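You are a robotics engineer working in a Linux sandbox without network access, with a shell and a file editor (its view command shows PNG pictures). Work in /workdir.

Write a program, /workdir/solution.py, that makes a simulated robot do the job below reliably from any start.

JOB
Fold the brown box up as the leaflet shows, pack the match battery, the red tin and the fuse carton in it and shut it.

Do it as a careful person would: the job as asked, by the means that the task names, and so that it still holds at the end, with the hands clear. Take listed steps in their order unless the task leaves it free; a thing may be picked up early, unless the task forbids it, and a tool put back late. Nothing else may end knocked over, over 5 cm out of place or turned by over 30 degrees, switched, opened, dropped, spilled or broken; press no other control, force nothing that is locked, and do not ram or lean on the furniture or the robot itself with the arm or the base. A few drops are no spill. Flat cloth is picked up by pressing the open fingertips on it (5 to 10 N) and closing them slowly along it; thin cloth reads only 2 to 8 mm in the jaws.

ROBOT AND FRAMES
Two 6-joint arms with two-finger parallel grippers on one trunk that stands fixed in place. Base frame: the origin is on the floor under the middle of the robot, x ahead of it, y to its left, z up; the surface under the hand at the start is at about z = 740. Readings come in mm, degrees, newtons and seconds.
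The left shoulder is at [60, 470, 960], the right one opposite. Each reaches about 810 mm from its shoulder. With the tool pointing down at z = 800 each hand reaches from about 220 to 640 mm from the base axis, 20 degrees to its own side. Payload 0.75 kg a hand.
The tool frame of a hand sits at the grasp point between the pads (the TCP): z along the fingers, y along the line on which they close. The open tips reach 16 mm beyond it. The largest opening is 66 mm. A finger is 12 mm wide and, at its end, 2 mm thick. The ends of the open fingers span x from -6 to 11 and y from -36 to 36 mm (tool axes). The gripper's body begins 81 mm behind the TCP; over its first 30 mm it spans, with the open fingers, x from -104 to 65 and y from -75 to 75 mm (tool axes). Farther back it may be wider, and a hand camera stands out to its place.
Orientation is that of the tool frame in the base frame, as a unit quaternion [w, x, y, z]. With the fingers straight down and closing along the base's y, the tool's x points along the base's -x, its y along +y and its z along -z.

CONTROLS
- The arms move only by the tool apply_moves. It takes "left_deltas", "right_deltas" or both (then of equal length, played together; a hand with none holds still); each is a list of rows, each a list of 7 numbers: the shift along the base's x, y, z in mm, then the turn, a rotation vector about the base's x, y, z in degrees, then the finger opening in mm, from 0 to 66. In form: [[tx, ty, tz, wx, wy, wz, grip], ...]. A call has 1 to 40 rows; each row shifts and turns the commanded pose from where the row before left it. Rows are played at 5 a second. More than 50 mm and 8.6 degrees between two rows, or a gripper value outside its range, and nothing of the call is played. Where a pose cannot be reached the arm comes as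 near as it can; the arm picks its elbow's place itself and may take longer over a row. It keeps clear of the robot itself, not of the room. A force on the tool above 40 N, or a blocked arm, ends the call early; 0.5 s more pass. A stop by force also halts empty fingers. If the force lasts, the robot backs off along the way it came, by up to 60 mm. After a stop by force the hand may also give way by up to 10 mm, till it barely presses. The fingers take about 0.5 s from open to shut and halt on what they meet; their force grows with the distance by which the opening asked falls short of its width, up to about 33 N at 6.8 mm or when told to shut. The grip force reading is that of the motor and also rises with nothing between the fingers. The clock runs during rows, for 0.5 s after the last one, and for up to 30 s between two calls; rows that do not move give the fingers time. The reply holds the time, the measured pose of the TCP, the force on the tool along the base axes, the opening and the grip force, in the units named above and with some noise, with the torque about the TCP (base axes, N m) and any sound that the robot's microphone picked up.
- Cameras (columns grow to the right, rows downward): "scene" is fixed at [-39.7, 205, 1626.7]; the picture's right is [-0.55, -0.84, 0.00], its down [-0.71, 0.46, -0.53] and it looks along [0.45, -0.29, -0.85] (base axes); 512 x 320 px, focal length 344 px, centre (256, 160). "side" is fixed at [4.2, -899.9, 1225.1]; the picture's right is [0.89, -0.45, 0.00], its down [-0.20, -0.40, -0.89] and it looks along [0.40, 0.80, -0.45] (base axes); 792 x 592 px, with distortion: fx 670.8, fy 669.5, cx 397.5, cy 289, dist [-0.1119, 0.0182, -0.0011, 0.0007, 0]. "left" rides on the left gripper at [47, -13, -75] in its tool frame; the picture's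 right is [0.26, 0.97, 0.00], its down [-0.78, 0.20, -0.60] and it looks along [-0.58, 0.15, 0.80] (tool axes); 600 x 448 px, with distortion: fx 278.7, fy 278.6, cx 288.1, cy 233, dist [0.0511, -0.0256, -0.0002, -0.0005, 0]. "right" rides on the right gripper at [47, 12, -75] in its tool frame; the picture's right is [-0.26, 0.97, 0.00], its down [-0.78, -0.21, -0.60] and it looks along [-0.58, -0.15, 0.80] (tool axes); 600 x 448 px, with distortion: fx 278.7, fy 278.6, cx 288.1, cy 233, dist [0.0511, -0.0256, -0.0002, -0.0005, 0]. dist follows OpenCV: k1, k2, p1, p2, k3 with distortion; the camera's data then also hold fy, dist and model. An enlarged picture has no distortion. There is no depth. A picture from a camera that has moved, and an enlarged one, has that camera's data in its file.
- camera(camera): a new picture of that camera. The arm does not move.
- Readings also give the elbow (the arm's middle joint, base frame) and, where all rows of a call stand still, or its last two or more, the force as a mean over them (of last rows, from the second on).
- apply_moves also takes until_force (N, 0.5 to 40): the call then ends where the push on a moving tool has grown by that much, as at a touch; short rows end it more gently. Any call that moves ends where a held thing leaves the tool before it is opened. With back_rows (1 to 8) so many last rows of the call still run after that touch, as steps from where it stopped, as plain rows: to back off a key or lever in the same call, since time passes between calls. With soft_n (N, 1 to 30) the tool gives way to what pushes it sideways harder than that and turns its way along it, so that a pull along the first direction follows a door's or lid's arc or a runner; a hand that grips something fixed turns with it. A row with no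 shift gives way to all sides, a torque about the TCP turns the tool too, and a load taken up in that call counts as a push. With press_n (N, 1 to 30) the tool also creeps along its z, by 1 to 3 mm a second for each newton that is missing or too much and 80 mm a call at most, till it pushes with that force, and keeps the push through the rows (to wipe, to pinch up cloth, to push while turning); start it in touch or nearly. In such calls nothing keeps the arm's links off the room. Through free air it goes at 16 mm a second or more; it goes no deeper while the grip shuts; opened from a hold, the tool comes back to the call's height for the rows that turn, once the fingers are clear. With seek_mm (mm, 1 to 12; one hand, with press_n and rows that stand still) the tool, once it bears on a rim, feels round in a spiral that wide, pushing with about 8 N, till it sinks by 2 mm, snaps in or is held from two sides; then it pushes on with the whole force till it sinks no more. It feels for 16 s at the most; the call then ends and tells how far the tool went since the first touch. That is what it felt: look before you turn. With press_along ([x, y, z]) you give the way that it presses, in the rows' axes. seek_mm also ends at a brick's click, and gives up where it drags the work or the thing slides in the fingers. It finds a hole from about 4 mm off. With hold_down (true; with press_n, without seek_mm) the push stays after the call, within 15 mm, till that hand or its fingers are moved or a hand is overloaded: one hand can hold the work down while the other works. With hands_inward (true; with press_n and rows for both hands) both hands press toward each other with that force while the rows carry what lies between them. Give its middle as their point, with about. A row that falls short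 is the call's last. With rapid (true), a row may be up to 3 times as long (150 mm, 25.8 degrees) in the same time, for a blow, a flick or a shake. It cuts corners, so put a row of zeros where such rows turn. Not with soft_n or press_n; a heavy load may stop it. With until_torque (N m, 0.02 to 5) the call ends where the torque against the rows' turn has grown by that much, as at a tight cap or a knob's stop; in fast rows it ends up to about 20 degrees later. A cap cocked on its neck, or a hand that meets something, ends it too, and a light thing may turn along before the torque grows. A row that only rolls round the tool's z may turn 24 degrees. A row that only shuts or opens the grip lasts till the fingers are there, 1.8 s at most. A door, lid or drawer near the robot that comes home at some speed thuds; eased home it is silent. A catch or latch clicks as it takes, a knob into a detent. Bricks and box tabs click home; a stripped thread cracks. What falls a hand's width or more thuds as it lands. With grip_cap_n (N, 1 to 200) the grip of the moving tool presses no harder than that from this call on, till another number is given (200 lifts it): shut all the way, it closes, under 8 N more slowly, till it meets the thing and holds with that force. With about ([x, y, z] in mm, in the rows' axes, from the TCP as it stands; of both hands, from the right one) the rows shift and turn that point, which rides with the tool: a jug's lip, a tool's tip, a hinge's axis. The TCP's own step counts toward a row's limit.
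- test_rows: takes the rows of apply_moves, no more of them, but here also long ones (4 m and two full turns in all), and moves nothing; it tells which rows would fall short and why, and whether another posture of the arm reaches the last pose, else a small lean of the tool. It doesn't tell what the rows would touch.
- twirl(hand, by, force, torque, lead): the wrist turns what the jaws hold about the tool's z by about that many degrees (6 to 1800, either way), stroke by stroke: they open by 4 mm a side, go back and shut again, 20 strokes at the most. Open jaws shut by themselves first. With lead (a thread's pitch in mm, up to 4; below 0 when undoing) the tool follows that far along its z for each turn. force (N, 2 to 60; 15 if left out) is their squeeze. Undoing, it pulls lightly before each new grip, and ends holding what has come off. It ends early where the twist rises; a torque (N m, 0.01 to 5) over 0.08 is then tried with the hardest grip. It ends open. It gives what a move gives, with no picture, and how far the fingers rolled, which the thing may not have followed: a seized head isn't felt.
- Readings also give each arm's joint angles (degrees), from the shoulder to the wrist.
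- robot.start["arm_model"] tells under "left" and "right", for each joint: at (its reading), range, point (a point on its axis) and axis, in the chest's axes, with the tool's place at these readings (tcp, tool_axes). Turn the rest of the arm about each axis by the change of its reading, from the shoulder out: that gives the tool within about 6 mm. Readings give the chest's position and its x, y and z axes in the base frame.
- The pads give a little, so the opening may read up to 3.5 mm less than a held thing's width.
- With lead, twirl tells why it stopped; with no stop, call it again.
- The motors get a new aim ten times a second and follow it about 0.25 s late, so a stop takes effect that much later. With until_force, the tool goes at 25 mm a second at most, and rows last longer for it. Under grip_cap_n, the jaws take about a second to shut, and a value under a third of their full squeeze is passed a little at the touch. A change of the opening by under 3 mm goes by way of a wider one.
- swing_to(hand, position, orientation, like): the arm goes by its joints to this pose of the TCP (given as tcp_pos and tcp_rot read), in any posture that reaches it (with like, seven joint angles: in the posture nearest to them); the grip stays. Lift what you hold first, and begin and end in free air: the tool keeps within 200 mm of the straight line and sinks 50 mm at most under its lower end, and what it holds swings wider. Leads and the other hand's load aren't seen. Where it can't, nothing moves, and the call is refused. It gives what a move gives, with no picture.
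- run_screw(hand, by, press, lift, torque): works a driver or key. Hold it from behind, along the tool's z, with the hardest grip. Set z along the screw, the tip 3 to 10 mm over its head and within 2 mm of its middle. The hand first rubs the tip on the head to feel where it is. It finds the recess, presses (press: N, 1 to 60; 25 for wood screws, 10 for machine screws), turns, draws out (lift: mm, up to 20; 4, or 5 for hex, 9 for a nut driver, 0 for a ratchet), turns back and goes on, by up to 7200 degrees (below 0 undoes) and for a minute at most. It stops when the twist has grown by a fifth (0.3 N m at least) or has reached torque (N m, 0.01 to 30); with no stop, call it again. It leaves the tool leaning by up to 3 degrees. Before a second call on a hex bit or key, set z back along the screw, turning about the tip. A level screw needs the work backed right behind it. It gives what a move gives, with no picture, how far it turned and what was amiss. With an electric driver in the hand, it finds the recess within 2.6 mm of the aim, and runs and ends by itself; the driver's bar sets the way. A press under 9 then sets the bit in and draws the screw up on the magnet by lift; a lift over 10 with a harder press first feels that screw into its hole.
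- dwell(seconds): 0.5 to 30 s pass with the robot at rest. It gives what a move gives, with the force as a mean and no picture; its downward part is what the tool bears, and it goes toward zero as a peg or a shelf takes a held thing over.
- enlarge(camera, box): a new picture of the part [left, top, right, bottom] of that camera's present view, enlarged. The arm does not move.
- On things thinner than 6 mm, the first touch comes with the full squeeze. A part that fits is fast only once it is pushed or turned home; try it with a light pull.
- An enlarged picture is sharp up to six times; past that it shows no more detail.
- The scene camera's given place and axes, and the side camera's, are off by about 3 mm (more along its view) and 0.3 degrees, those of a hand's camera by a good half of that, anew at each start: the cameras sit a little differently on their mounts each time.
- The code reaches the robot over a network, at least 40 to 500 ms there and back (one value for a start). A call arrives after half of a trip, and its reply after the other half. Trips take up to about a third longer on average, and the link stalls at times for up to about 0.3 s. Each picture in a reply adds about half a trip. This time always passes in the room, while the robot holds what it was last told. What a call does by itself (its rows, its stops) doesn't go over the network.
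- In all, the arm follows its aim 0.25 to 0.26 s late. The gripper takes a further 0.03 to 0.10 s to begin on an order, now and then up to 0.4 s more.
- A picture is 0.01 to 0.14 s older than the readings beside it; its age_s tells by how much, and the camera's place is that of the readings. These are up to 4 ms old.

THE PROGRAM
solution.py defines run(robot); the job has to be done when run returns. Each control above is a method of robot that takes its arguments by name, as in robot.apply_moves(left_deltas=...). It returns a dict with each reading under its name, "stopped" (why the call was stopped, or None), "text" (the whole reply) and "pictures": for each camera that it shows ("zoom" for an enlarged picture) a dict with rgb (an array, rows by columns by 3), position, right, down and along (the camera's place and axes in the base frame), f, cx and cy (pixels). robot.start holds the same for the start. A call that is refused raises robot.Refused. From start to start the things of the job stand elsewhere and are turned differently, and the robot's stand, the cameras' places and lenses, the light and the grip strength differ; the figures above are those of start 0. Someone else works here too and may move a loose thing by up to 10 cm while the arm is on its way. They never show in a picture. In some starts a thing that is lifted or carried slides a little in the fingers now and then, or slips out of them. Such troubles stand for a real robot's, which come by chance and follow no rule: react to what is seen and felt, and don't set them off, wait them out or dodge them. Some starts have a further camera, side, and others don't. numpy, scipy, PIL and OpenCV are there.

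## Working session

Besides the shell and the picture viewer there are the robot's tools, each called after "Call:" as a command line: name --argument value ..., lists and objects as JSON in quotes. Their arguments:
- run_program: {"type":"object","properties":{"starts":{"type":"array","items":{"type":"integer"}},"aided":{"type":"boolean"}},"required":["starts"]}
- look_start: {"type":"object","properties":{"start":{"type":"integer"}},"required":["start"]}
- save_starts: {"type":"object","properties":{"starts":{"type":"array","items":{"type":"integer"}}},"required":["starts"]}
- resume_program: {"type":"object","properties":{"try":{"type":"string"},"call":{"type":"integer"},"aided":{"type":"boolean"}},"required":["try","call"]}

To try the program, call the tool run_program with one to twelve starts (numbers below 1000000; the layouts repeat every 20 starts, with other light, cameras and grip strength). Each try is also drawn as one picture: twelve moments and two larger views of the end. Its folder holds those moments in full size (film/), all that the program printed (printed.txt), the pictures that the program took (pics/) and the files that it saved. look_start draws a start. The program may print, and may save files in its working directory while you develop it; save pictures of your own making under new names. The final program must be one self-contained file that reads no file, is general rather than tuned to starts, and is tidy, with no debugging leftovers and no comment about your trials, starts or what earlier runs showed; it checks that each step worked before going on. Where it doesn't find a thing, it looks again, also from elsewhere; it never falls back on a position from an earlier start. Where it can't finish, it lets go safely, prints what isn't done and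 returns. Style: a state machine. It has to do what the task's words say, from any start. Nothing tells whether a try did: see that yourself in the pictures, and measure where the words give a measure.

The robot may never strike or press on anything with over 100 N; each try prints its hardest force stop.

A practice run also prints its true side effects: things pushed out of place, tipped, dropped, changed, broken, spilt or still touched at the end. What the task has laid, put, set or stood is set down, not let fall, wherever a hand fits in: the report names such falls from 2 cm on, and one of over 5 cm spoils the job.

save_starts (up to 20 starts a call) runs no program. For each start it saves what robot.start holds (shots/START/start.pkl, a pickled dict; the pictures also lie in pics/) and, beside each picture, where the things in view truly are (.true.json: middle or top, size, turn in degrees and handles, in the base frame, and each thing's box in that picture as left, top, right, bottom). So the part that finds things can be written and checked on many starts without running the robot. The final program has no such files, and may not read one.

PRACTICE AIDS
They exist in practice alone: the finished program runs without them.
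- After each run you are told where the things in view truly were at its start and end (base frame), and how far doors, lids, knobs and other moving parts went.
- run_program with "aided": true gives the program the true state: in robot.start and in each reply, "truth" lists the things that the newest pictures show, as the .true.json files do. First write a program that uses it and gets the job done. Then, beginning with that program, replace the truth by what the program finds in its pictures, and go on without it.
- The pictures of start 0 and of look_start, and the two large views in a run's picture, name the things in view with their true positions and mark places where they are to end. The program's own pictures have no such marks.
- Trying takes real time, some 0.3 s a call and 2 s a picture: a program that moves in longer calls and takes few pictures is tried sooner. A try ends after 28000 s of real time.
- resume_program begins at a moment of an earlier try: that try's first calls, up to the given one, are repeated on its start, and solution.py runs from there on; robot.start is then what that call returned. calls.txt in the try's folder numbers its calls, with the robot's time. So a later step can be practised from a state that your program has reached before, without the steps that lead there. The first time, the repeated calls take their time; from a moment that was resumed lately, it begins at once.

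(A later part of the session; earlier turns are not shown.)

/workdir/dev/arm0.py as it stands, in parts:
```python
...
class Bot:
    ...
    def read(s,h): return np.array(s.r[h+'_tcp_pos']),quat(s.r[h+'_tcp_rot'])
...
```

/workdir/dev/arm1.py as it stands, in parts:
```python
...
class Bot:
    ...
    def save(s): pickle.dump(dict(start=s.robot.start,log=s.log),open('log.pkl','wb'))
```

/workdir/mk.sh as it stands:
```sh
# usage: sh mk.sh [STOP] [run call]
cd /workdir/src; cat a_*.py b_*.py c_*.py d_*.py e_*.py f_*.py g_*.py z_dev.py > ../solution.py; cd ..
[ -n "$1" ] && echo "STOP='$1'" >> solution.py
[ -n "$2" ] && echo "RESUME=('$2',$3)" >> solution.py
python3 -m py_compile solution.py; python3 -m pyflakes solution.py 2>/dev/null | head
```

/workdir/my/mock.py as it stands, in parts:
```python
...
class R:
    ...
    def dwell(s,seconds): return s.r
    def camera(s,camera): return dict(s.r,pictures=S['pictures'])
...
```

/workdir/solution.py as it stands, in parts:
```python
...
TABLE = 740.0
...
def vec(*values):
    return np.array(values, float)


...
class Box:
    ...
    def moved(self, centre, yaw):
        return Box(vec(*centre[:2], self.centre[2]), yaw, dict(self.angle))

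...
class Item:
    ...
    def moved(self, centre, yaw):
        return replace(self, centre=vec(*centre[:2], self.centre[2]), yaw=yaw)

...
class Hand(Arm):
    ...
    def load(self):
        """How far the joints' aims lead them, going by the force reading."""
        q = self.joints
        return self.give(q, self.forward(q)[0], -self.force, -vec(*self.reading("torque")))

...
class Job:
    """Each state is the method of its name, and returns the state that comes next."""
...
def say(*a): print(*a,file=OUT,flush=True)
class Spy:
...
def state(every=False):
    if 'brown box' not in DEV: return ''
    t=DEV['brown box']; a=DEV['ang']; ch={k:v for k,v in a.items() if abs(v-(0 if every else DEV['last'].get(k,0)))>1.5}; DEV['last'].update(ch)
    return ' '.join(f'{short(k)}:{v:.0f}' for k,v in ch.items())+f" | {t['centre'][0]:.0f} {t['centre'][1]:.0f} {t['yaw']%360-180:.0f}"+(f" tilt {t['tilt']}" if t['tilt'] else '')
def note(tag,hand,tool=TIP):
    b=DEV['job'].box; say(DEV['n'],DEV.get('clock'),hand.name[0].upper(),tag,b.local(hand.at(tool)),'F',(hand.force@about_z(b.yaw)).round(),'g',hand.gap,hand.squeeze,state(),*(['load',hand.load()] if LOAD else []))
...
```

Call:
run_program --starts '[96,84,97]' --aided true

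```text
start 96: the program ran to its end; ended at 880 s after 534 calls; force stops 3, the hardest at 42 N; side effects: none; picture: runs/103_start96/film.png
truly, at the start (base frame, mm): brown box middle [486.0, -243.0, 741.0], turned -180.0 degrees; match battery middle [323.0, 105.0, 749.0], turned 88.0 degrees; brown box inside top [486.0, -245.0, 743.0], turned -180.0 degrees; red tin middle [508.0, 18.0, 751.0], turned 37.0 degrees; fuse carton middle [536.0, 133.0, 750.0], turned 169.0 degrees; brown box right front ear middle [359.0, -131.0, 741.0], turned to -0.0 degrees (shut 90.0, open 0.0); brown box right side middle [359.0, -244.0, 741.0], turned to 0.0 degrees (shut 90.0, open 0.0); brown box front wall middle [486.0, -131.0, 741.0], turned to -0.0 degrees (shut 90.0, open 0.0); brown box wall top middle [486.0, -102.0, 741.0], turned to -0.0 degrees (shut 90.0, open 0.0); brown box right back ear middle [360.0, -355.0, 741.0], turned to 0.0 degrees (shut 90.0, open 0.0); brown box inner wall middle [486.0, -74.0, 741.0], turned to -0.0 degrees (shut 90.0, open 0.0); brown box back wall middle [487.0, -356.0, 741.0], turned to -0.0 degrees (shut 90.0, open 0.0); brown box left front ear middle [613.0, -131.0, 741.0], turned to -0.0 degrees (shut 90.0, open 0.0); brown box right lid wing middle [370.0, -466.0, 741.0], turned to 0.0 degrees (shut 90.0, open 0.0); brown box left side middle [614.0, -243.0, 741.0], turned to 0.0 degrees (shut 90.0, open 0.0)
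truly, at the end (base frame, mm): brown box middle [376.0, 5.0, 742.0], turned 175.0 degrees; match battery middle [320.0, 273.0, 749.0], turned 90.0 degrees; brown box inside top [376.0, 3.0, 743.0], turned 175.0 degrees; red tin middle [433.0, 273.0, 751.0], turned 38.0 degrees; fuse carton middle [519.0, 275.0, 750.0], turned -178.0 degrees; brown box wall top middle [383.0, 88.0, 792.0], turned to 93.7 degrees (shut 90.0, open 0.0); brown box right back ear middle [296.0, -75.0, 767.0], turned to 83.5 degrees (shut 90.0, open 0.0); brown box right side middle [275.0, 14.0, 767.0], turned to 89.8 degrees (shut 90.0, open 0.0); brown box inner wall middle [383.0, 85.0, 767.0], turned to 85.4 degrees (shut 90.0, open 0.0); brown box left back ear middle [441.0, -87.0, 767.0], turned to 83.5 degrees (shut 90.0, open 0.0); brown box front wall middle [383.0, 92.0, 767.0], turned to 89.5 degrees (shut 90.0, open 0.0); brown box left side middle [477.0, -4.0, 767.0], turned to 89.8 degrees (shut 90.0, open 0.0); brown box right front ear middle [311.0, 95.0, 767.0], turned to 89.6 degrees (shut 90.0, open 0.0); brown box left front ear middle [455.0, 82.0, 767.0], turned to 89.6 degrees (shut 90.0, open 0.0); brown box back wall middle [366.0, -107.0, 742.0], turned to -0.2 degrees (shut 90.0, open 0.0); brown box lid middle [357.0, -213.0, 741.0], turned to 0.2 degrees (shut 90.0, open 0.0)
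truly, parts that move: brown box right front ear turns from 90 (shut) to 0 (open) degrees: -0 at the start, -59.3 to 153.8 on the way, 89.6 at the end; brown box right side turns from 90 (shut) to 0 (open) degrees: 0 at the start, 0 to 158 on the way, 89.8 at the end; brown box front wall turns from 90 (shut) to 0 (open) degrees: -0 at the start, -1.8 to 90.5 on the way, 89.5 at the end; brown box wall top turns from 90 (shut) to 0 (open) degrees: -0 at the start, -0.6 to 95 on the way, 93.7 at the end; brown box right back ear turns from 90 (shut) to 0 (open) degrees: 0 at the start, -59.5 to 161 on the way, 83.5 at the end; brown box inner wall turns from 90 (shut) to 0 (open) degrees: -0 at the start, -0.2 to 130.7 on the way, 85.4 at the end; brown box back wall turns from 90 (shut) to 0 (open) degrees: -0 at the start, -1.5 to 0.9 on the way, -0.2 at the end; brown box left front ear turns from 90 (shut) to 0 (open) degrees: -0 at the start, -29 to 161 on the way, 89.6 at the end
At 0 s: find the blank
At 55 s: make room for folding
At 112 s: make room for folding
At 132 s: make room for folding
At 150 s: make room for folding
At 169 s: make room for folding
At 169 s: raise the far side wall
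At 255 s: raise the far side wall
At 323 s: raise the near side wall
At 417 s: raise the near side wall
At 465 s: raise the near side wall
At 528 s: turn the four ears in
At 660 s: crease the inner wall
At 749 s: roll the front wall over and lock it

start 84: the program ran to its end; ended at 750 s after 480 calls; force stops 0; side effects: none; picture: runs/103_start84/film.png
truly, at the start (base frame, mm): brown box middle [363.0, -121.0, 741.0], turned 158.0 degrees; match battery middle [261.0, 126.0, 749.0], turned -57.0 degrees; brown box inside top [363.0, -122.0, 743.0], turned 158.0 degrees; red tin middle [470.0, 124.0, 751.0], turned 22.0 degrees; fuse carton middle [563.0, 92.0, 750.0], turned 99.0 degrees; brown box back wall middle [321.0, -225.0, 741.0], turned to -0.0 degrees (shut 90.0, open 0.0); brown box right front ear middle [288.0, 31.0, 741.0], turned to -0.0 degrees (shut 90.0, open 0.0); brown box right side middle [246.0, -73.0, 741.0], turned to 0.0 degrees (shut 90.0, open 0.0); brown box inner wall middle [428.0, 36.0, 741.0], turned to -0.0 degrees (shut 90.0, open 0.0); brown box right back ear middle [203.0, -176.0, 741.0], turned to 0.0 degrees (shut 90.0, open 0.0); brown box wall top middle [417.0, 10.0, 741.0], turned to -0.0 degrees (shut 90.0, open 0.0); brown box front wall middle [406.0, -17.0, 741.0], turned to -0.0 degrees (shut 90.0, open 0.0); brown box left side middle [481.0, -169.0, 741.0], turned to 0.0 degrees (shut 90.0, open 0.0); brown box left back ear middle [438.0, -272.0, 741.0], turned to 0.0 degrees (shut 90.0, open 0.0); brown box lid middle [280.0, -324.0, 741.0], turned to 0.0 degrees (shut 90.0, open 0.0); brown box right lid wing middle [171.0, -282.0, 741.0], turned to 0.0 degrees (shut 90.0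, open 0.0)
truly, at the end (base frame, mm): brown box middle [369.0, 6.0, 741.0], turned 177.0 degrees; match battery middle [273.0, 268.0, 749.0], turned -89.0 degrees; brown box inside top [369.0, 4.0, 743.0], turned 177.0 degrees; red tin middle [483.0, 268.0, 751.0], turned 22.0 degrees; fuse carton middle [393.0, 266.0, 750.0], turned 180.0 degrees; brown box wall top middle [374.0, 89.0, 792.0], turned to 93.4 degrees (shut 90.0, open 0.0); brown box right back ear middle [292.0, -76.0, 767.0], turned to 83.4 degrees (shut 90.0, open 0.0); brown box right side middle [268.0, 11.0, 767.0], turned to 89.8 degrees (shut 90.0, open 0.0); brown box left back ear middle [438.0, -85.0, 767.0], turned to 82.5 degrees (shut 90.0, open 0.0); brown box inner wall middle [374.0, 86.0, 767.0], turned to 85.7 degrees (shut 90.0, open 0.0); brown box left side middle [471.0, 0.0, 767.0], turned to 89.8 degrees (shut 90.0, open 0.0); brown box front wall middle [374.0, 93.0, 767.0], turned to 89.5 degrees (shut 90.0, open 0.0); brown box right front ear middle [302.0, 93.0, 767.0], turned to 89.6 degrees (shut 90.0, open 0.0); brown box back wall middle [363.0, -106.0, 741.0], turned to -0.0 degrees (shut 90.0, open 0.0); brown box left front ear middle [446.0, 85.0, 767.0], turned to 89.6 degrees (shut 90.0, open 0.0); brown box lid middle [358.0, -213.0, 741.0], turned to 0.0 degrees (shut 90.0, open 0.0)
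truly, parts that move: brown box back wall turns from 90 (shut) to 0 (open) degrees: -0 at the start, -1.5 to 1 on the way, -0 at the end; brown box right front ear turns from 90 (shut) to 0 (open) degrees: -0 at the start, -35.2 to 158.6 on the way, 89.6 at the end; brown box right side turns from 90 (shut) to 0 (open) degrees: 0 at the start, 0 to 151.1 on the way, 89.8 at the end; brown box inner wall turns from 90 (shut) to 0 (open) degrees: -0 at the start, -0 to 121.8 on the way, 85.7 at the end; brown box right back ear turns from 90 (shut) to 0 (open) degrees: 0 at the start, -16 to 162.3 on the way, 83.4 at the end; brown box wall top turns from 90 (shut) to 0 (open) degrees: -0 at the start, -0.9 to 95 on the way, 93.4 at the end; brown box front wall turns from 90 (shut) to 0 (open) degrees: -0 at the start, -4.6 to 90.6 on the way, 89.5 at the end; brown box left side turns from 90 (shut) to 0 (open) degrees: 0 at the start, 0 to 146.4 on the way, 89.8 at the end
At 0 s: find the blank
At 63 s: make room for folding
At 117 s: make room for folding
At 137 s: make room for folding
At 160 s: make room for folding
At 160 s: raise the far side wall
At 214 s: raise the far side wall
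At 281 s: raise the far side wall
At 340 s: raise the near side wall
At 387 s: raise the near side wall
At 448 s: turn the four ears in
At 567 s: crease the inner wall
At 634 s: roll the front wall over and lock it

start 97: the program ran to its end; ended at 704 s after 475 calls; force stops 2, the hardest at 45 N; side effects: none; picture: runs/103_start97/film.png
truly, at the start (base frame, mm): brown box middle [431.0, -230.0, 741.0], turned 159.0 degrees; match battery middle [319.0, 161.0, 749.0], turned -108.0 degrees; brown box inside top [430.0, -232.0, 743.0], turned 159.0 degrees; red tin middle [365.0, 40.0, 751.0], turned -36.0 degrees; fuse carton middle [468.0, 88.0, 750.0], turned -73.0 degrees; brown box back wall middle [391.0, -335.0, 741.0], turned to -0.0 degrees (shut 90.0, open 0.0); brown box left side middle [550.0, -276.0, 741.0], turned to 0.0 degrees (shut 90.0, open 0.0); brown box left back ear middle [509.0, -380.0, 741.0], turned to 0.0 degrees (shut 90.0, open 0.0); brown box front wall middle [472.0, -125.0, 741.0], turned to -0.0 degrees (shut 90.0, open 0.0); brown box right side middle [312.0, -184.0, 741.0], turned to 0.0 degrees (shut 90.0, open 0.0); brown box wall top middle [482.0, -98.0, 741.0], turned to -0.0 degrees (shut 90.0, open 0.0); brown box left front ear middle [590.0, -171.0, 741.0], turned to -0.0 degrees (shut 90.0, open 0.0); brown box right back ear middle [272.0, -288.0, 741.0], turned to 0.0 degrees (shut 90.0, open 0.0); brown box lid middle [352.0, -434.0, 741.0], turned to 0.0 degrees (shut 90.0, open 0.0); brown box inner wall middle [492.0, -72.0, 741.0], turned to -0.0 degrees (shut 90.0, open 0.0); brown box right front ear middle [353.0, -79.0, 741.0], turned to -0.0 degrees (shut 90.0, open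 0.0)
truly, at the end (base frame, mm): brown box middle [367.0, 7.0, 741.0], turned 174.0 degrees; match battery middle [279.0, 271.0, 749.0], turned -90.0 degrees; brown box inside top [367.0, 6.0, 743.0], turned 174.0 degrees; red tin middle [520.0, 275.0, 751.0], turned -36.0 degrees; fuse carton middle [409.0, 272.0, 750.0], turned 2.0 degrees; brown box wall top middle [376.0, 90.0, 792.0], turned to 93.6 degrees (shut 90.0, open 0.0); brown box right back ear middle [285.0, -71.0, 767.0], turned to 82.8 degrees (shut 90.0, open 0.0); brown box right side middle [266.0, 19.0, 767.0], turned to 89.8 degrees (shut 90.0, open 0.0); brown box left back ear middle [430.0, -87.0, 767.0], turned to 82.5 degrees (shut 90.0, open 0.0); brown box inner wall middle [376.0, 86.0, 767.0], turned to 85.6 degrees (shut 90.0, open 0.0); brown box left side middle [468.0, -4.0, 767.0], turned to 89.8 degrees (shut 90.0, open 0.0); brown box front wall middle [377.0, 94.0, 767.0], turned to 89.5 degrees (shut 90.0, open 0.0); brown box right front ear middle [305.0, 98.0, 767.0], turned to 89.6 degrees (shut 90.0, open 0.0); brown box back wall middle [355.0, -104.0, 741.0], turned to 0.0 degrees (shut 90.0, open 0.0); brown box left front ear middle [448.0, 82.0, 767.0], turned to 89.6 degrees (shut 90.0, open 0.0); brown box lid middle [343.0, -211.0, 741.0], turned to -0.0 degrees (shut 90.0, open 0.0)
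truly, parts that move: brown box back wall turns from 90 (shut) to 0 (open) degrees: -0 at the start, -1.8 to 1.1 on the way, 0 at the end; brown box left side turns from 90 (shut) to 0 (open) degrees: 0 at the start, 0 to 146.1 on the way, 89.8 at the end; brown box left back ear turns from 90 (shut) to 0 (open) degrees: 0 at the start, -21.6 to 159.1 on the way, 82.5 at the end; brown box front wall turns from 90 (shut) to 0 (open) degrees: -0 at the start, -3.7 to 90.5 on the way, 89.5 at the end; brown box right side turns from 90 (shut) to 0 (open) degrees: 0 at the start, 0 to 153.3 on the way, 89.8 at the end; brown box wall top turns from 90 (shut) to 0 (open) degrees: -0 at the start, -0.7 to 95.2 on the way, 93.6 at the end; brown box left front ear turns from 90 (shut) to 0 (open) degrees: -0 at the start, -21.4 to 158.4 on the way, 89.6 at the end; brown box right back ear turns from 90 (shut) to 0 (open) degrees: 0 at the start, -20.1 to 160.5 on the way, 82.8 at the end
At 0 s: find the blank
At 52 s: make room for folding
At 97 s: make room for folding
At 117 s: make room for folding
At 136 s: make room for folding
At 136 s: raise the far side wall
At 211 s: raise the far side wall
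At 272 s: raise the near side wall
At 363 s: raise the near side wall
At 418 s: turn the four ears in
At 532 s: crease the inner wall
At 590 s: roll the front wall over and lock it
```

```bash
cd /workdir; for s in 96 84 97; do sed -n '/rolled/,$p' runs/103_start$s/dbg.txt | cut -c1-200; done; ls runs/103_start96/cp*
```

```text
496 827.1 L rolled [49.6 82.2 13.6] F [-1.  2. -1.] g 8.3 16.4  | 373 5 -6 tilt 1
504 838.5 R press 36 [-86.3  80.5  57.3] F [-1.  2. 27.] g 9.4 0.4 top:60 inner:119 | 375 4 -6 tilt 1
505 839.9 L draw [50.8 82.6 10.8] F [ 5. -3. 10.] g 8.4 16.8 top:65 inner:114 | 376 4 -5
   >> 507 heard: click, click | stopped in row 3 (right hand): the force on the tool passed its limit at 40 N (the readings are from after the stop); the commanded pose is now the measured one
507 842.6 R press 42 [-85.2  79.5  55.6] F [ 0. -1.  3.] g 9.5 0.1 top:82 inner:99 | 376 4 -5
509 845.1 R press 28 [-85.2  79.3  54.9] F [-1. -1. 21.] g 9.5 0.0  | 376 5 -5
517 854.7 L draw on top [53.7 78.2 61.2] F [ 3. -3.  2.] g 0.0 25.9  | 376 5 -5
518 856.1 L draw top [51.7 80.1 55.2] F [ 6. -5. 22.] g 0.0 25.6 top:89 inner:92 | 376 5 -5
520 858.8 R press 36 [-85.   79.3  53.1] F [-1. -2. 37.] g 9.3 0.1 ns:90 top:94 inner:87 fs:90 | 376 5 -5
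521 860.2 L draw top [51.6 80.9 54.7] F [ 4. -3. 23.] g 0.0 26.0  | 376 5 -5
523 862.9 R press 36 [-84.9  80.4  53.2] F [ 1.  2. 38.] g 9.1 0.1  | 376 5 -5 tilt 1
   agree 346 7 6 mm 0.2
534 879.9 LOOK 24 fs:91 ns:90 ffe:88 nfe:87 fbe:87 nbe:88 front:89 top:79 inner:100 | 379.8 -2.9 -5.7   TRUE nfe:90 ns:90 front:90 top:94 nbe:84 inner:85 ffe:90 fs:90 fbe:84 | 376 5 -5
===== 534 879.9 FAR_WING
442 702.1 L rolled [43.3 82.9  8.3] F [-5.  7. -0.] g 8.6 13.5  | 368 6 -4
452 714.5 R press 36 [-86.3  81.4  57.2] F [ 5. 13. 31.] g 10.6 0.0 inner:112 top:68 | 367 3 -5
   >> 453 heard: click, click
453 715.7 L draw [43.1 79.   6.8] F [-4.  2. 14.] g 8.7 13.9 inner:101 top:80 fs:89 | 367 3 -5
455 718.0 R press 28 [-85.8  80.9  55.9] F [-2. -3. 26.] g 10.6 0.1 inner:99 top:82 | 367 3 -5
463 726.5 L draw on top [46.8 75.6 58.8] F [ 3. -2.  2.] g 0.3 17.3 ns:89 inner:92 top:88 | 369 6 -3
464 727.8 L draw top [45.9 79.2 50.9] F [ 8. -4. 20.] g 0.3 16.9 inner:86 top:95 | 369 6 -3
466 730.1 R press 36 [-86.6  81.4  54. ] F [-0.  0. 35.] g 10.1 0.0  | 369 6 -3
467 731.4 L draw top [46.  79.3 50.8] F [ 7. -5. 21.] g 0.3 16.8  | 369 6 -3
469 733.7 R press 36 [-86.6  81.7  54.1] F [ 0.  1. 36.] g 10.1 0.1  | 369 6 -3
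   agree 381 8 9 mm 0.3
480 749.3 LOOK 21 fs:91 ns:90 ffe:82 nfe:81 fbe:85 nbe:88 front:90 top:79 inner:100 | 365.9 5.9 -3.3   TRUE nfe:90 ns:90 inner:86 nbe:83 top:93 front:90 fs:90 fbe:82 ffe:90 | 369 6 -3
===== 480 749.3 FAR_WING
433 655.2 L rolled [48.  83.5 14.5] F [ 0.  1. -1.] g 8.1 18.2  | 367 7 -6 tilt 1
444 667.9 R press 36 [-88.2  78.6  56.6] F [ 3. 10. 21.] g 10.0 1.3 top:60 inner:119 | 368 4 -6 tilt 1
445 669.1 L draw [47.8 82.4 11.1] F [ 4. -3. 12.] g 8.1 17.2 top:62 inner:117 | 368 5 -6
447 671.3 R press 42 [-87.9  78.5  54.7] F [ -4. -10.  37.] g 9.9 0.8 fs:89 top:76 inner:104 | 368 5 -6 tilt 1
   >> 448 heard: click, click
448 672.5 L draw [48.4 82.8  8.6] F [-2.  2. 20.] g 8.5 18.4 top:84 inner:96 | 368 5 -6 tilt 1
450 674.6 R press 28 [-87.5  77.8  53. ] F [ -4. -13.  34.] g 9.9 0.9 ns:89 top:92 inner:89 | 368 5 -6 tilt 1
458 682.5 L draw on top [49.8 79.8 61.5] F [-2.  2.  3.] g 0.0 23.1 top:95 inner:85 | 367 5 -6 tilt 1
459 683.6 L draw top [47.3 82.6 52.7] F [ 7. -6. 22.] g 0.0 23.6  | 367 5 -6 tilt 1
   >> 461 stopped in row 3 (right hand): the force on the tool passed its limit at 45 N (the readings are from after the stop); the commanded pose is now the measured one
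461 685.6 R press 36 [-87.8  82.1  52.8] F [-1.  1.  4.] g 9.9 0.5 back:-2 | 367 6 -6 tilt 4
462 686.8 L draw top [46.8 83.8 52.6] F [ 1. -2.  2.] g 0.0 23.5  | 367 7 -7 tilt 1
464 689.0 R press 36 [-87.6  80.9  52.7] F [ 3. 11. 31.] g 9.6 0.0 back:-0 | 367 7 -6
   agree 381 8 11 mm 0.3
475 703.8 LOOK 20 fs:92 ns:90 ffe:82 nfe:82 fbe:85 nbe:89 front:90 top:79 inner:100 | 373.8 4.1 -6.9   TRUE fs:90 fbe:82 front:90 ns:90 top:94 ffe:90 nbe:83 inner:86 nfe:90 | 367 7 -6
===== 475 703.8 FAR_WING
runs/103_start96/cp0000.pkl
runs/103_start96/cp0034.pkl
runs/103_start96/cp0075.pkl
runs/103_start96/cp0089.pkl
runs/103_start96/cp0101.pkl
runs/103_start96/cp0115.pkl
runs/103_start96/cp0162.pkl
runs/103_start96/cp0205.pkl
runs/103_start96/cp0261.pkl
runs/103_start96/cp0289.pkl
runs/103_start96/cp0327.pkl
runs/103_start96/cp0400.pkl
runs/103_start96/cp0449.pkl
runs/103_start96/cp0534.pkl
```

```bash
cd /workdir; cat > my/diag.py <<'EOF'

def load_job(robot, run_dir, cp):
    spy=Spy(robot); C=pickle.load(open(f'/workdir/runs/{run_dir}/cp{cp:04d}.pkl','rb')); S=pickle.load(open(f"/workdir/runs/{run_dir}/start.pkl",'rb'))
    print(robot.start['text'][-900:])
    r=spy.dwell(seconds=.5)
    spy.start={**S,**{k:v for k,v in r.items() if k!='pictures'}}
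    job=DEV['job']=Job(spy); job.box=Box(**C['box'])
    for i,d in zip(job.items,C['items']): i.centre,i.yaw=d['centre'],d['yaw']
    job.left.errors,job.right.errors=C['errors']; job.sight.doubt=C['doubt']; job.link.clear_height=C['clear']
    for h,m in zip(job.sight.hands,C['mount']): job.sight.mount[h].place,job.sight.mount[h].axes=m
    return job
def run(robot):
    job=load_job(robot,'103_start96',534)
    for c in ('left','right','scene'): job.link.robot.camera(camera=c)
    t=DEV['brown box']; job.box=job.box.moved(vec(*t['centre'][:2],TABLE),t['yaw']%360-180)
    say(state(True))
    note('L',job.left); note('R',job.right)
    for c in ('left','right'): job.link.robot.enlarge(camera=c,box=[180,100,440,300])
EOF
sh mk.sh ''; cat my/diag.py >> solution.py
```

```text
(no output)
```

Call:
resume_program --try "102_start96" --call 470 --aided true

```text
start 96: the program ran to its end; ended at 778 s after 6 calls; force stops 1, the hardest at 42 N; side effects: spares box is still touched; spares box roll is still touched; spares box right side is still touched; picture: runs/104_start96/film.png
truly, at the start (base frame, mm): brown box middle [486.0, -243.0, 741.0], turned -180.0 degrees; match battery middle [323.0, 105.0, 749.0], turned 88.0 degrees; brown box inside top [486.0, -245.0, 743.0], turned -180.0 degrees; red tin middle [508.0, 18.0, 751.0], turned 37.0 degrees; fuse carton middle [536.0, 133.0, 750.0], turned 169.0 degrees; brown box right front ear middle [359.0, -131.0, 741.0], turned to -0.0 degrees (shut 90.0, open 0.0); brown box right side middle [359.0, -244.0, 741.0], turned to 0.0 degrees (shut 90.0, open 0.0); brown box front wall middle [486.0, -131.0, 741.0], turned to -0.0 degrees (shut 90.0, open 0.0); brown box wall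 top middle [486.0, -102.0, 741.0], turned to -0.0 degrees (shut 90.0, open 0.0); brown box right back ear middle [360.0, -355.0, 741.0], turned to 0.0 degrees (shut 90.0, open 0.0); brown box inner wall middle [486.0, -74.0, 741.0], turned to -0.0 degrees (shut 90.0, open 0.0); brown box back wall middle [487.0, -356.0, 741.0], turned to -0.0 degrees (shut 90.0, open 0.0); brown box left front ear middle [613.0, -131.0, 741.0], turned to -0.0 degrees (shut 90.0, open 0.0); brown box right lid wing middle [370.0, -466.0, 741.0], turned to 0.0 degrees (shut 90.0, open 0.0); brown box left side middle [614.0, -243.0, 741.0], turned to 0.0 degrees (shut 90.0, open 0.0)
truly, at the end (base frame, mm): brown box middle [369.0, 9.0, 741.0], turned 176.0 degrees; match battery middle [322.0, 273.0, 749.0], turned 91.0 degrees; brown box inside top [368.0, 7.0, 743.0], turned 176.0 degrees; red tin middle [431.0, 276.0, 751.0], turned 37.0 degrees; fuse carton middle [522.0, 276.0, 750.0], turned -178.0 degrees; brown box right front ear middle [302.0, 97.0, 768.0], turned to 90.0 degrees (shut 90.0, open 0.0); brown box wall top middle [375.0, 92.0, 793.0], turned to 79.1 degrees (shut 90.0, open 0.0); brown box left front ear middle [447.0, 87.0, 767.0], turned to 89.6 degrees (shut 90.0, open 0.0); brown box right side middle [267.0, 16.0, 767.0], turned to 88.5 degrees (shut 90.0, open 0.0); brown box inner wall middle [374.0, 88.0, 769.0], turned to 100.0 degrees (shut 90.0, open 0.0); brown box front wall middle [375.0, 95.0, 767.0], turned to 89.6 degrees (shut 90.0, open 0.0); brown box left side middle [470.0, 1.0, 767.0], turned to 89.5 degrees (shut 90.0, open 0.0); brown box right back ear middle [289.0, -72.0, 768.0], turned to 83.8 degrees (shut 90.0, open 0.0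); brown box left back ear middle [436.0, -83.0, 767.0], turned to 83.1 degrees (shut 90.0, open 0.0); brown box back wall middle [360.0, -103.0, 741.0], turned to 0.0 degrees (shut 90.0, open 0.0); brown box right lid wing middle [236.0, -205.0, 742.0], turned to 0.4 degrees (shut 90.0, open 0.0)
truly, parts that move: brown box right front ear turns from 90 (shut) to 0 (open) degrees: -0 at the start, -22.5 to 160.4 on the way, 90 at the end; brown box right side turns from 90 (shut) to 0 (open) degrees: 0 at the start, 0 to 146.2 on the way, 88.5 at the end; brown box front wall turns from 90 (shut) to 0 (open) degrees: -0 at the start, -4.3 to 90.6 on the way, 89.6 at the end; brown box wall top turns from 90 (shut) to 0 (open) degrees: -0 at the start, -0.7 to 80.2 on the way, 79.1 at the end; brown box right back ear turns from 90 (shut) to 0 (open) degrees: 0 at the start, -22.5 to 161.6 on the way, 83.8 at the end; brown box inner wall turns from 90 (shut) to 0 (open) degrees: -0 at the start, -0.1 to 134 on the way, 100 at the end; brown box back wall turns from 90 (shut) to 0 (open) degrees: -0 at the start, -1.6 to 1.2 on the way, 0 at the end; brown box left front ear turns from 90 (shut) to 0 (open) degrees: -0 at the start, -20.6 to 158.3 on the way, 89.6 at the end
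clock: 774.7
left_tcp_pos: [423.4, 93.0, 811.4]
left_tcp_rot: [-0.012, 0.059, 0.998, 0.022]
left_force: [3.1, -3.2, 25.4]
left_mean force: [3.34, -3.17, 24.87]
left_torque: [0.0, 0.21, -0.01]
left_finger_gap: 0.1
left_gripper_force: 22.4
left_joint angles: [46.4, 45.7, 0.0, 67.0, -0.9, 70.0, 39.9]
left_elbow: [237.0, 282.4, 1127.4]
right_tcp_pos: [301.9, 63.0, 768.9]
right_tcp_rot: [-0.128, 0.761, 0.627, 0.102]
right_force: [9.2, 4.8, 20.5]
right_mean force: [8.87, 3.31, 20.15]
right_torque: [-0.76, 0.83, 0.37]
right_finger_gap: 8.4
right_gripper_force: 0.0
right_joint angles: [62.6, 49.9, 0.0, 70.1, 12.8, 44.0, 155.5]
right_elbow: [183.1, -232.9, 1107.3]
right joints allow a turn about the tool's z of: [20.0, -280.0]
chest position: [-0.2, -0.2, 959.9]
chest axes: [[1.0, 0.0, 0.0003], [0.0, 1.0, 0.0002], [-0.0003, -0.0002, 1.0]]
stops so far: 1, the hardest at 42 N
```

```bash
cd /workdir; cat runs/104_start96/dbg.txt; ls runs/104_start96/pics; python3 -c "
from PIL import Image
import glob
L=sorted(glob.glob('runs/104_start96/pics/*.png'))[-5:]
W=Image.new('RGB',(1800,900))
for i,p in enumerate(L): W.paste(Image.open(p).convert('RGB').resize((600,448)),(600*(i%3),450*(i//3)))
W.save('my/d104.png')"
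```

```text
nfe:90 top:79 ffe:90 ns:88 inner:100 front:90 fs:90 nbe:84 fbe:83 | 369 9 -4
4 775.9 L L [48.1 75.  55.9] F [ 3. -3. 27.] g 0.1 22.2  | 369 9 -4
4 775.9 R R [-68.3  50.9   8.1] F [ 9.  6. 21.] g 8.4 0.0  | 369 9 -4
526_left.json
526_left.png
527_right.json
527_right.png
528_scene.json
528_scene.png
529_zoom.json
529_zoom.png
530_zoom.json
530_zoom.png
```

View /workdir/my/d104.png

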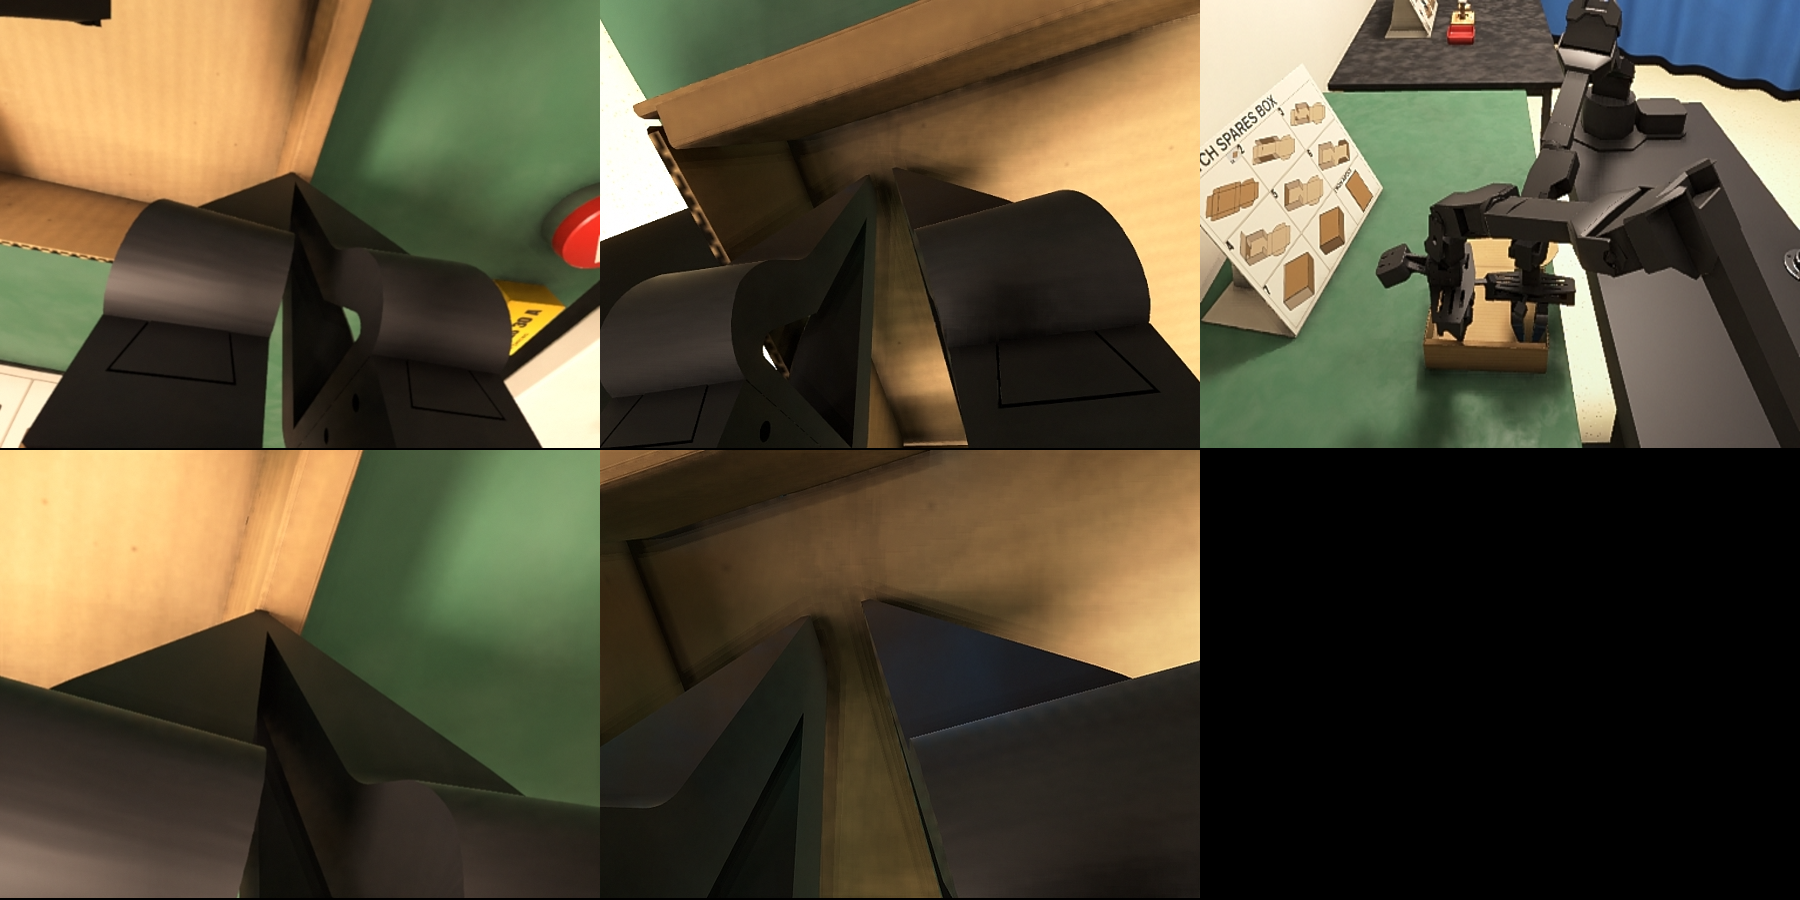

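```bash
cd /workdir; cat > my/tl.py <<'EOF'
import sys,glob,json,re
from PIL import Image, ImageDraw
def pics_by_call(d):
    calls=[l.split() for l in open(d+'/calls.txt')]
    cams=[(int(c[0]),float(c[1])) for c in calls if c[3]=='camera']
    P=sorted([p for p in glob.glob(d+'/pics/*.png') if not p.split('/')[-1].startswith('000')],key=lambda p:int(p.split('/')[-1].split('_')[0]))
    return calls,cams,P
if __name__=='__main__':
    rows=[]
    for d in sys.argv[1:]:
        calls,cams,P=pics_by_call(d); assert len(cams)==len(P),(len(cams),len(P))
        T=[(float(m[1]),m[2]) for m in re.finditer(r'At (\d+) s: (.*)',open(d+'/printed.txt').read())]
        for i,(t,n) in enumerate(T):
            if 'roll the front' in n:
                end=T[i+1][0]; k=max(j for j,c in enumerate(cams) if c[1]<=end+.6)
                j=k-2
                while cams[j+1][0]-cams[j][0]<10: j-=1
                print(d,t,end,'moves from',cams[j][0],'to',cams[j+1][0],cams[j+1][0]-cams[j][0],'last',cams[k][0])
                rows.append((d[-7:]+f' {t:.0f}',P[k-1],P[k]))
    W=Image.new('RGB',(450*4,336*((len(rows)+1)//2)))
    for i,(n,a,b) in enumerate(rows):
        for j,p in enumerate((a,b)):
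            im=Image.open(p).convert('RGB').resize((450,336)); ImageDraw.Draw(im).text((4,4),n,fill=(255,255,0)); W.paste(im,(900*(i%2)+450*j,336*(i//2)))
    W.save('my/front_tries.png')
EOF
python3 my/tl.py runs/101_start76 runs/101_start85 runs/102_start88
```

```text
runs/101_start76 651.0 746.0 moves from 390 to 422 32 last 424
runs/101_start76 746.0 885.0 moves from 443 to 510 67 last 512
runs/101_start76 885.0 1016.0 moves from 531 to 594 63 last 596
runs/101_start85 632.0 789.0 moves from 344 to 411 67 last 413
runs/101_start85 789.0 936.0 moves from 436 to 498 62 last 500
runs/102_start88 566.0 687.0 moves from 399 to 469 70 last 471
runs/102_start88 687.0 801.0 moves from 491 to 557 66 last 559
runs/102_start88 801.0 909.0 moves from 578 to 640 62 last 642
```

View /workdir/my/front_tries.png

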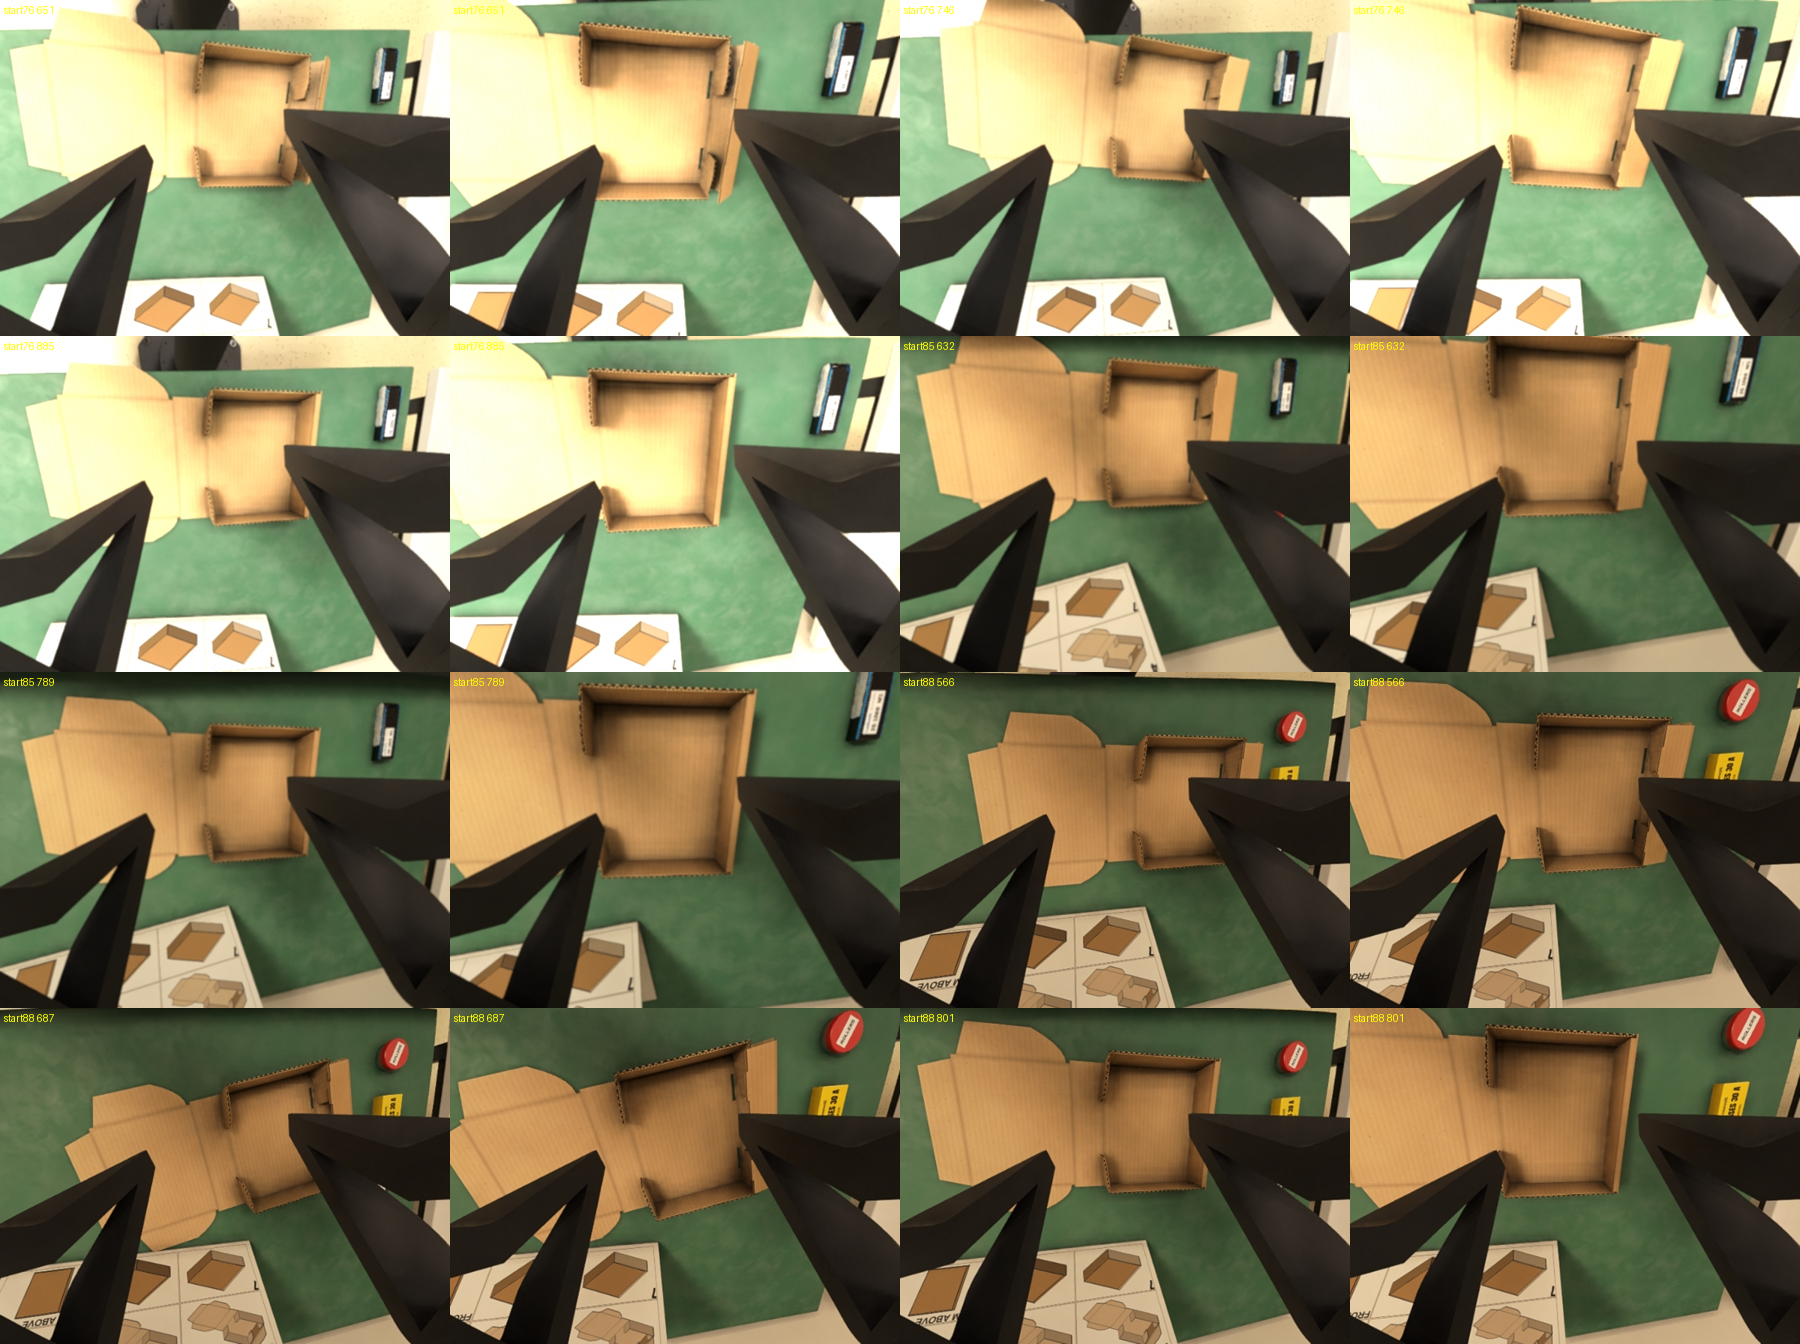

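Call:
resume_program --try "102_start88" --call 443 --aided true

```text
start 88: the program ran to its end; ended at 655 s after 6 calls; force stops 2, the hardest at 45 N; side effects: spares box is still touched; spares box front is still touched; spares box inner is still touched; picture: runs/105_start88/film.png
truly, at the start (base frame, mm): brown box middle [348.0, -199.0, 741.0], turned 160.0 degrees; match battery middle [484.0, 245.0, 749.0], turned 120.0 degrees; brown box inside top [348.0, -201.0, 743.0], turned 160.0 degrees; red tin middle [374.0, 103.0, 751.0], turned 156.0 degrees; fuse carton middle [557.0, 69.0, 750.0], turned -101.0 degrees; brown box left side middle [468.0, -242.0, 741.0], turned to 0.0 degrees (shut 90.0, open 0.0); brown box left back ear middle [431.0, -347.0, 741.0], turned to 0.0 degrees (shut 90.0, open 0.0); brown box inner wall middle [405.0, -40.0, 741.0], turned to -0.0 degrees (shut 90.0, open 0.0); brown box back wall middle [311.0, -305.0, 741.0], turned to -0.0 degrees (shut 90.0, open 0.0); brown box right front ear middle [266.0, -51.0, 741.0], turned to -0.0 degrees (shut 90.0, open 0.0); leaflet middle [665.0, -235.0, 873.0], turned -94.0 degrees; brown box wall top middle [395.0, -66.0, 741.0], turned to -0.0 degrees (shut 90.0, open 0.0); brown box left front ear middle [506.0, -136.0, 741.0], turned to -0.0 degrees (shut 90.0, open 0.0); brown box front wall middle [386.0, -94.0, 741.0], turned to -0.0 degrees (shut 90.0, open 0.0); brown box left lid wing middle [384.0, -448.0, 741.0], turned to 0.0 degrees (shut 90.0, open 0.0); brown box lid middle [275.0, -406.0, 741.0], turned to 0.0 degrees (shut 90.0, open 0.0)
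truly, at the end (base frame, mm): brown box middle [378.0, 21.0, 741.0], turned 172.0 degrees; match battery middle [486.0, 271.0, 749.0], turned 91.0 degrees; brown box inside top [378.0, 20.0, 743.0], turned 172.0 degrees; red tin middle [264.0, 271.0, 751.0], turned 157.0 degrees; fuse carton middle [363.0, 272.0, 750.0], turned -180.0 degrees; brown box left front ear middle [462.0, 93.0, 767.0], turned to 89.9 degrees (shut 90.0, open 0.0); brown box front wall middle [391.0, 107.0, 767.0], turned to 90.4 degrees (shut 90.0, open 0.0); brown box inner wall middle [390.0, 101.0, 770.0], turned to 117.6 degrees (shut 90.0, open 0.0); brown box right side middle [277.0, 36.0, 767.0], turned to 89.4 degrees (shut 90.0, open 0.0); brown box right front ear middle [319.0, 114.0, 767.0], turned to 89.9 degrees (shut 90.0, open 0.0); brown box wall top middle [390.0, 104.0, 794.0], turned to 62.0 degrees (shut 90.0, open 0.0); brown box left side middle [479.0, 7.0, 767.0], turned to 89.5 degrees (shut 90.0, open 0.0); brown box right back ear middle [293.0, -53.0, 767.0], turned to 83.4 degrees (shut 90.0, open 0.0); brown box left back ear middle [438.0, -75.0, 767.0], turned to 82.5 degrees (shut 90.0, open 0.0); brown box back wall middle [362.0, -90.0, 741.0], turned to 0.0 degrees (shut 90.0, open 0.0); brown box right lid wing middle [230.0, -182.0, 742.0], turned to 0.8 degrees (shut 90.0, open 0.0)
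truly, parts that move: brown box left side turns from 90 (shut) to 0 (open) degrees: 0 at the start, 0 to 147.8 on the way, 89.5 at the end; brown box left back ear turns from 90 (shut) to 0 (open) degrees: 0 at the start, -26.8 to 159.9 on the way, 82.5 at the end; brown box inner wall turns from 90 (shut) to 0 (open) degrees: -0 at the start, -0.1 to 135.5 on the way, 117.6 at the end; brown box back wall turns from 90 (shut) to 0 (open) degrees: -0 at the start, -1.6 to 1.4 on the way, 0 at the end; brown box right front ear turns from 90 (shut) to 0 (open) degrees: -0 at the start, -39.9 to 158.9 on the way, 89.9 at the end; brown box wall top turns from 90 (shut) to 0 (open) degrees: -0 at the start, -0.9 to 62.2 on the way, 62 at the end; brown box left front ear turns from 90 (shut) to 0 (open) degrees: -0 at the start, -26.5 to 157.2 on the way, 89.9 at the end; brown box front wall turns from 90 (shut) to 0 (open) degrees: -0 at the start, -4.6 to 90.6 on the way, 90.4 at the end
clock: 653.0
left_tcp_pos: [433.5, 101.2, 761.7]
left_tcp_rot: [0.003, 0.068, 0.997, 0.023]
left_force: [1.8, -1.9, 15.3]
left_torque: [0.13, 0.29, -0.17]
left_finger_gap: 8.7
left_gripper_force: 15.7
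left_joint angles: [45.5, 50.0, 0.0, 69.1, -2.5, 62.5, 38.8]
left_elbow: [247.4, 280.9, 1106.5]
right_tcp_pos: [283.7, 80.5, 758.3]
right_tcp_rot: [-0.118, 0.74, 0.651, 0.12]
right_force: [-5.2, -11.7, 23.5]
right_torque: [-0.21, -0.06, -0.06]
right_finger_gap: 9.3
right_gripper_force: 0.0
right_joint angles: [65.7, 51.9, 0.0, 68.5, 9.9, 41.8, 156.6]
right_elbow: [172.5, -219.2, 1101.0]
right joints allow a turn about the tool's z of: [20.0, -250.0]
chest position: [-0.4, -0.3, 959.8]
chest axes: [[1.0, 0.0, 0.0006], [0.0, 1.0, 0.0003], [-0.0006, -0.0003, 1.0]]
stops so far: 2, the hardest at 45 N
```

```bash
cd /workdir; cat runs/105_start88/dbg.txt; grep -h "R press" runs/09[0-9]_start*/dbg.txt | cut -c1-130 | awk '{print}' | wc -l; for f in runs/09[0-6]_start*/dbg.txt; do grep -h "R press" $f | sed 's/\[ */[/' | awk -v f=$(basename $(dirname $f)) '{gsub(/[][]/,""); s=s" "$6","$7","$8" |"; if ($8<45) bad=1} END{if(bad) print f, s}'; done; for f in runs/09[0-6]_start*/dbg.txt; do grep -c "rolled" $f; done | paste -sd+ | bc; python3 -c "
from PIL import Image
import glob
L=sorted(glob.glob('runs/105_start88/pics/*.png'))[-5:]
W=Image.new('RGB',(1800,450))
for i,p in enumerate(L[:3]): W.paste(Image.open(p).convert('RGB').resize((600,448)),(600*(i%3),450*(i//3)))
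W.save('my/d104.png')"
```

```text
ffe:90 front:90 inner:118 ns:89 nfe:90 top:62 fs:90 nbe:83 fbe:82 | 378 21 -8
4 654.1 L L [45.2 74.7  6.3] F [ 2. -0. 16.] g 8.7 15.6  | 378 21 -8
4 654.1 R R [-99.1  48.7  -1.9] F [ -2. -12.  25.] g 9.4 0.1  | 378 21 -8
248bash: bc: command not found
```

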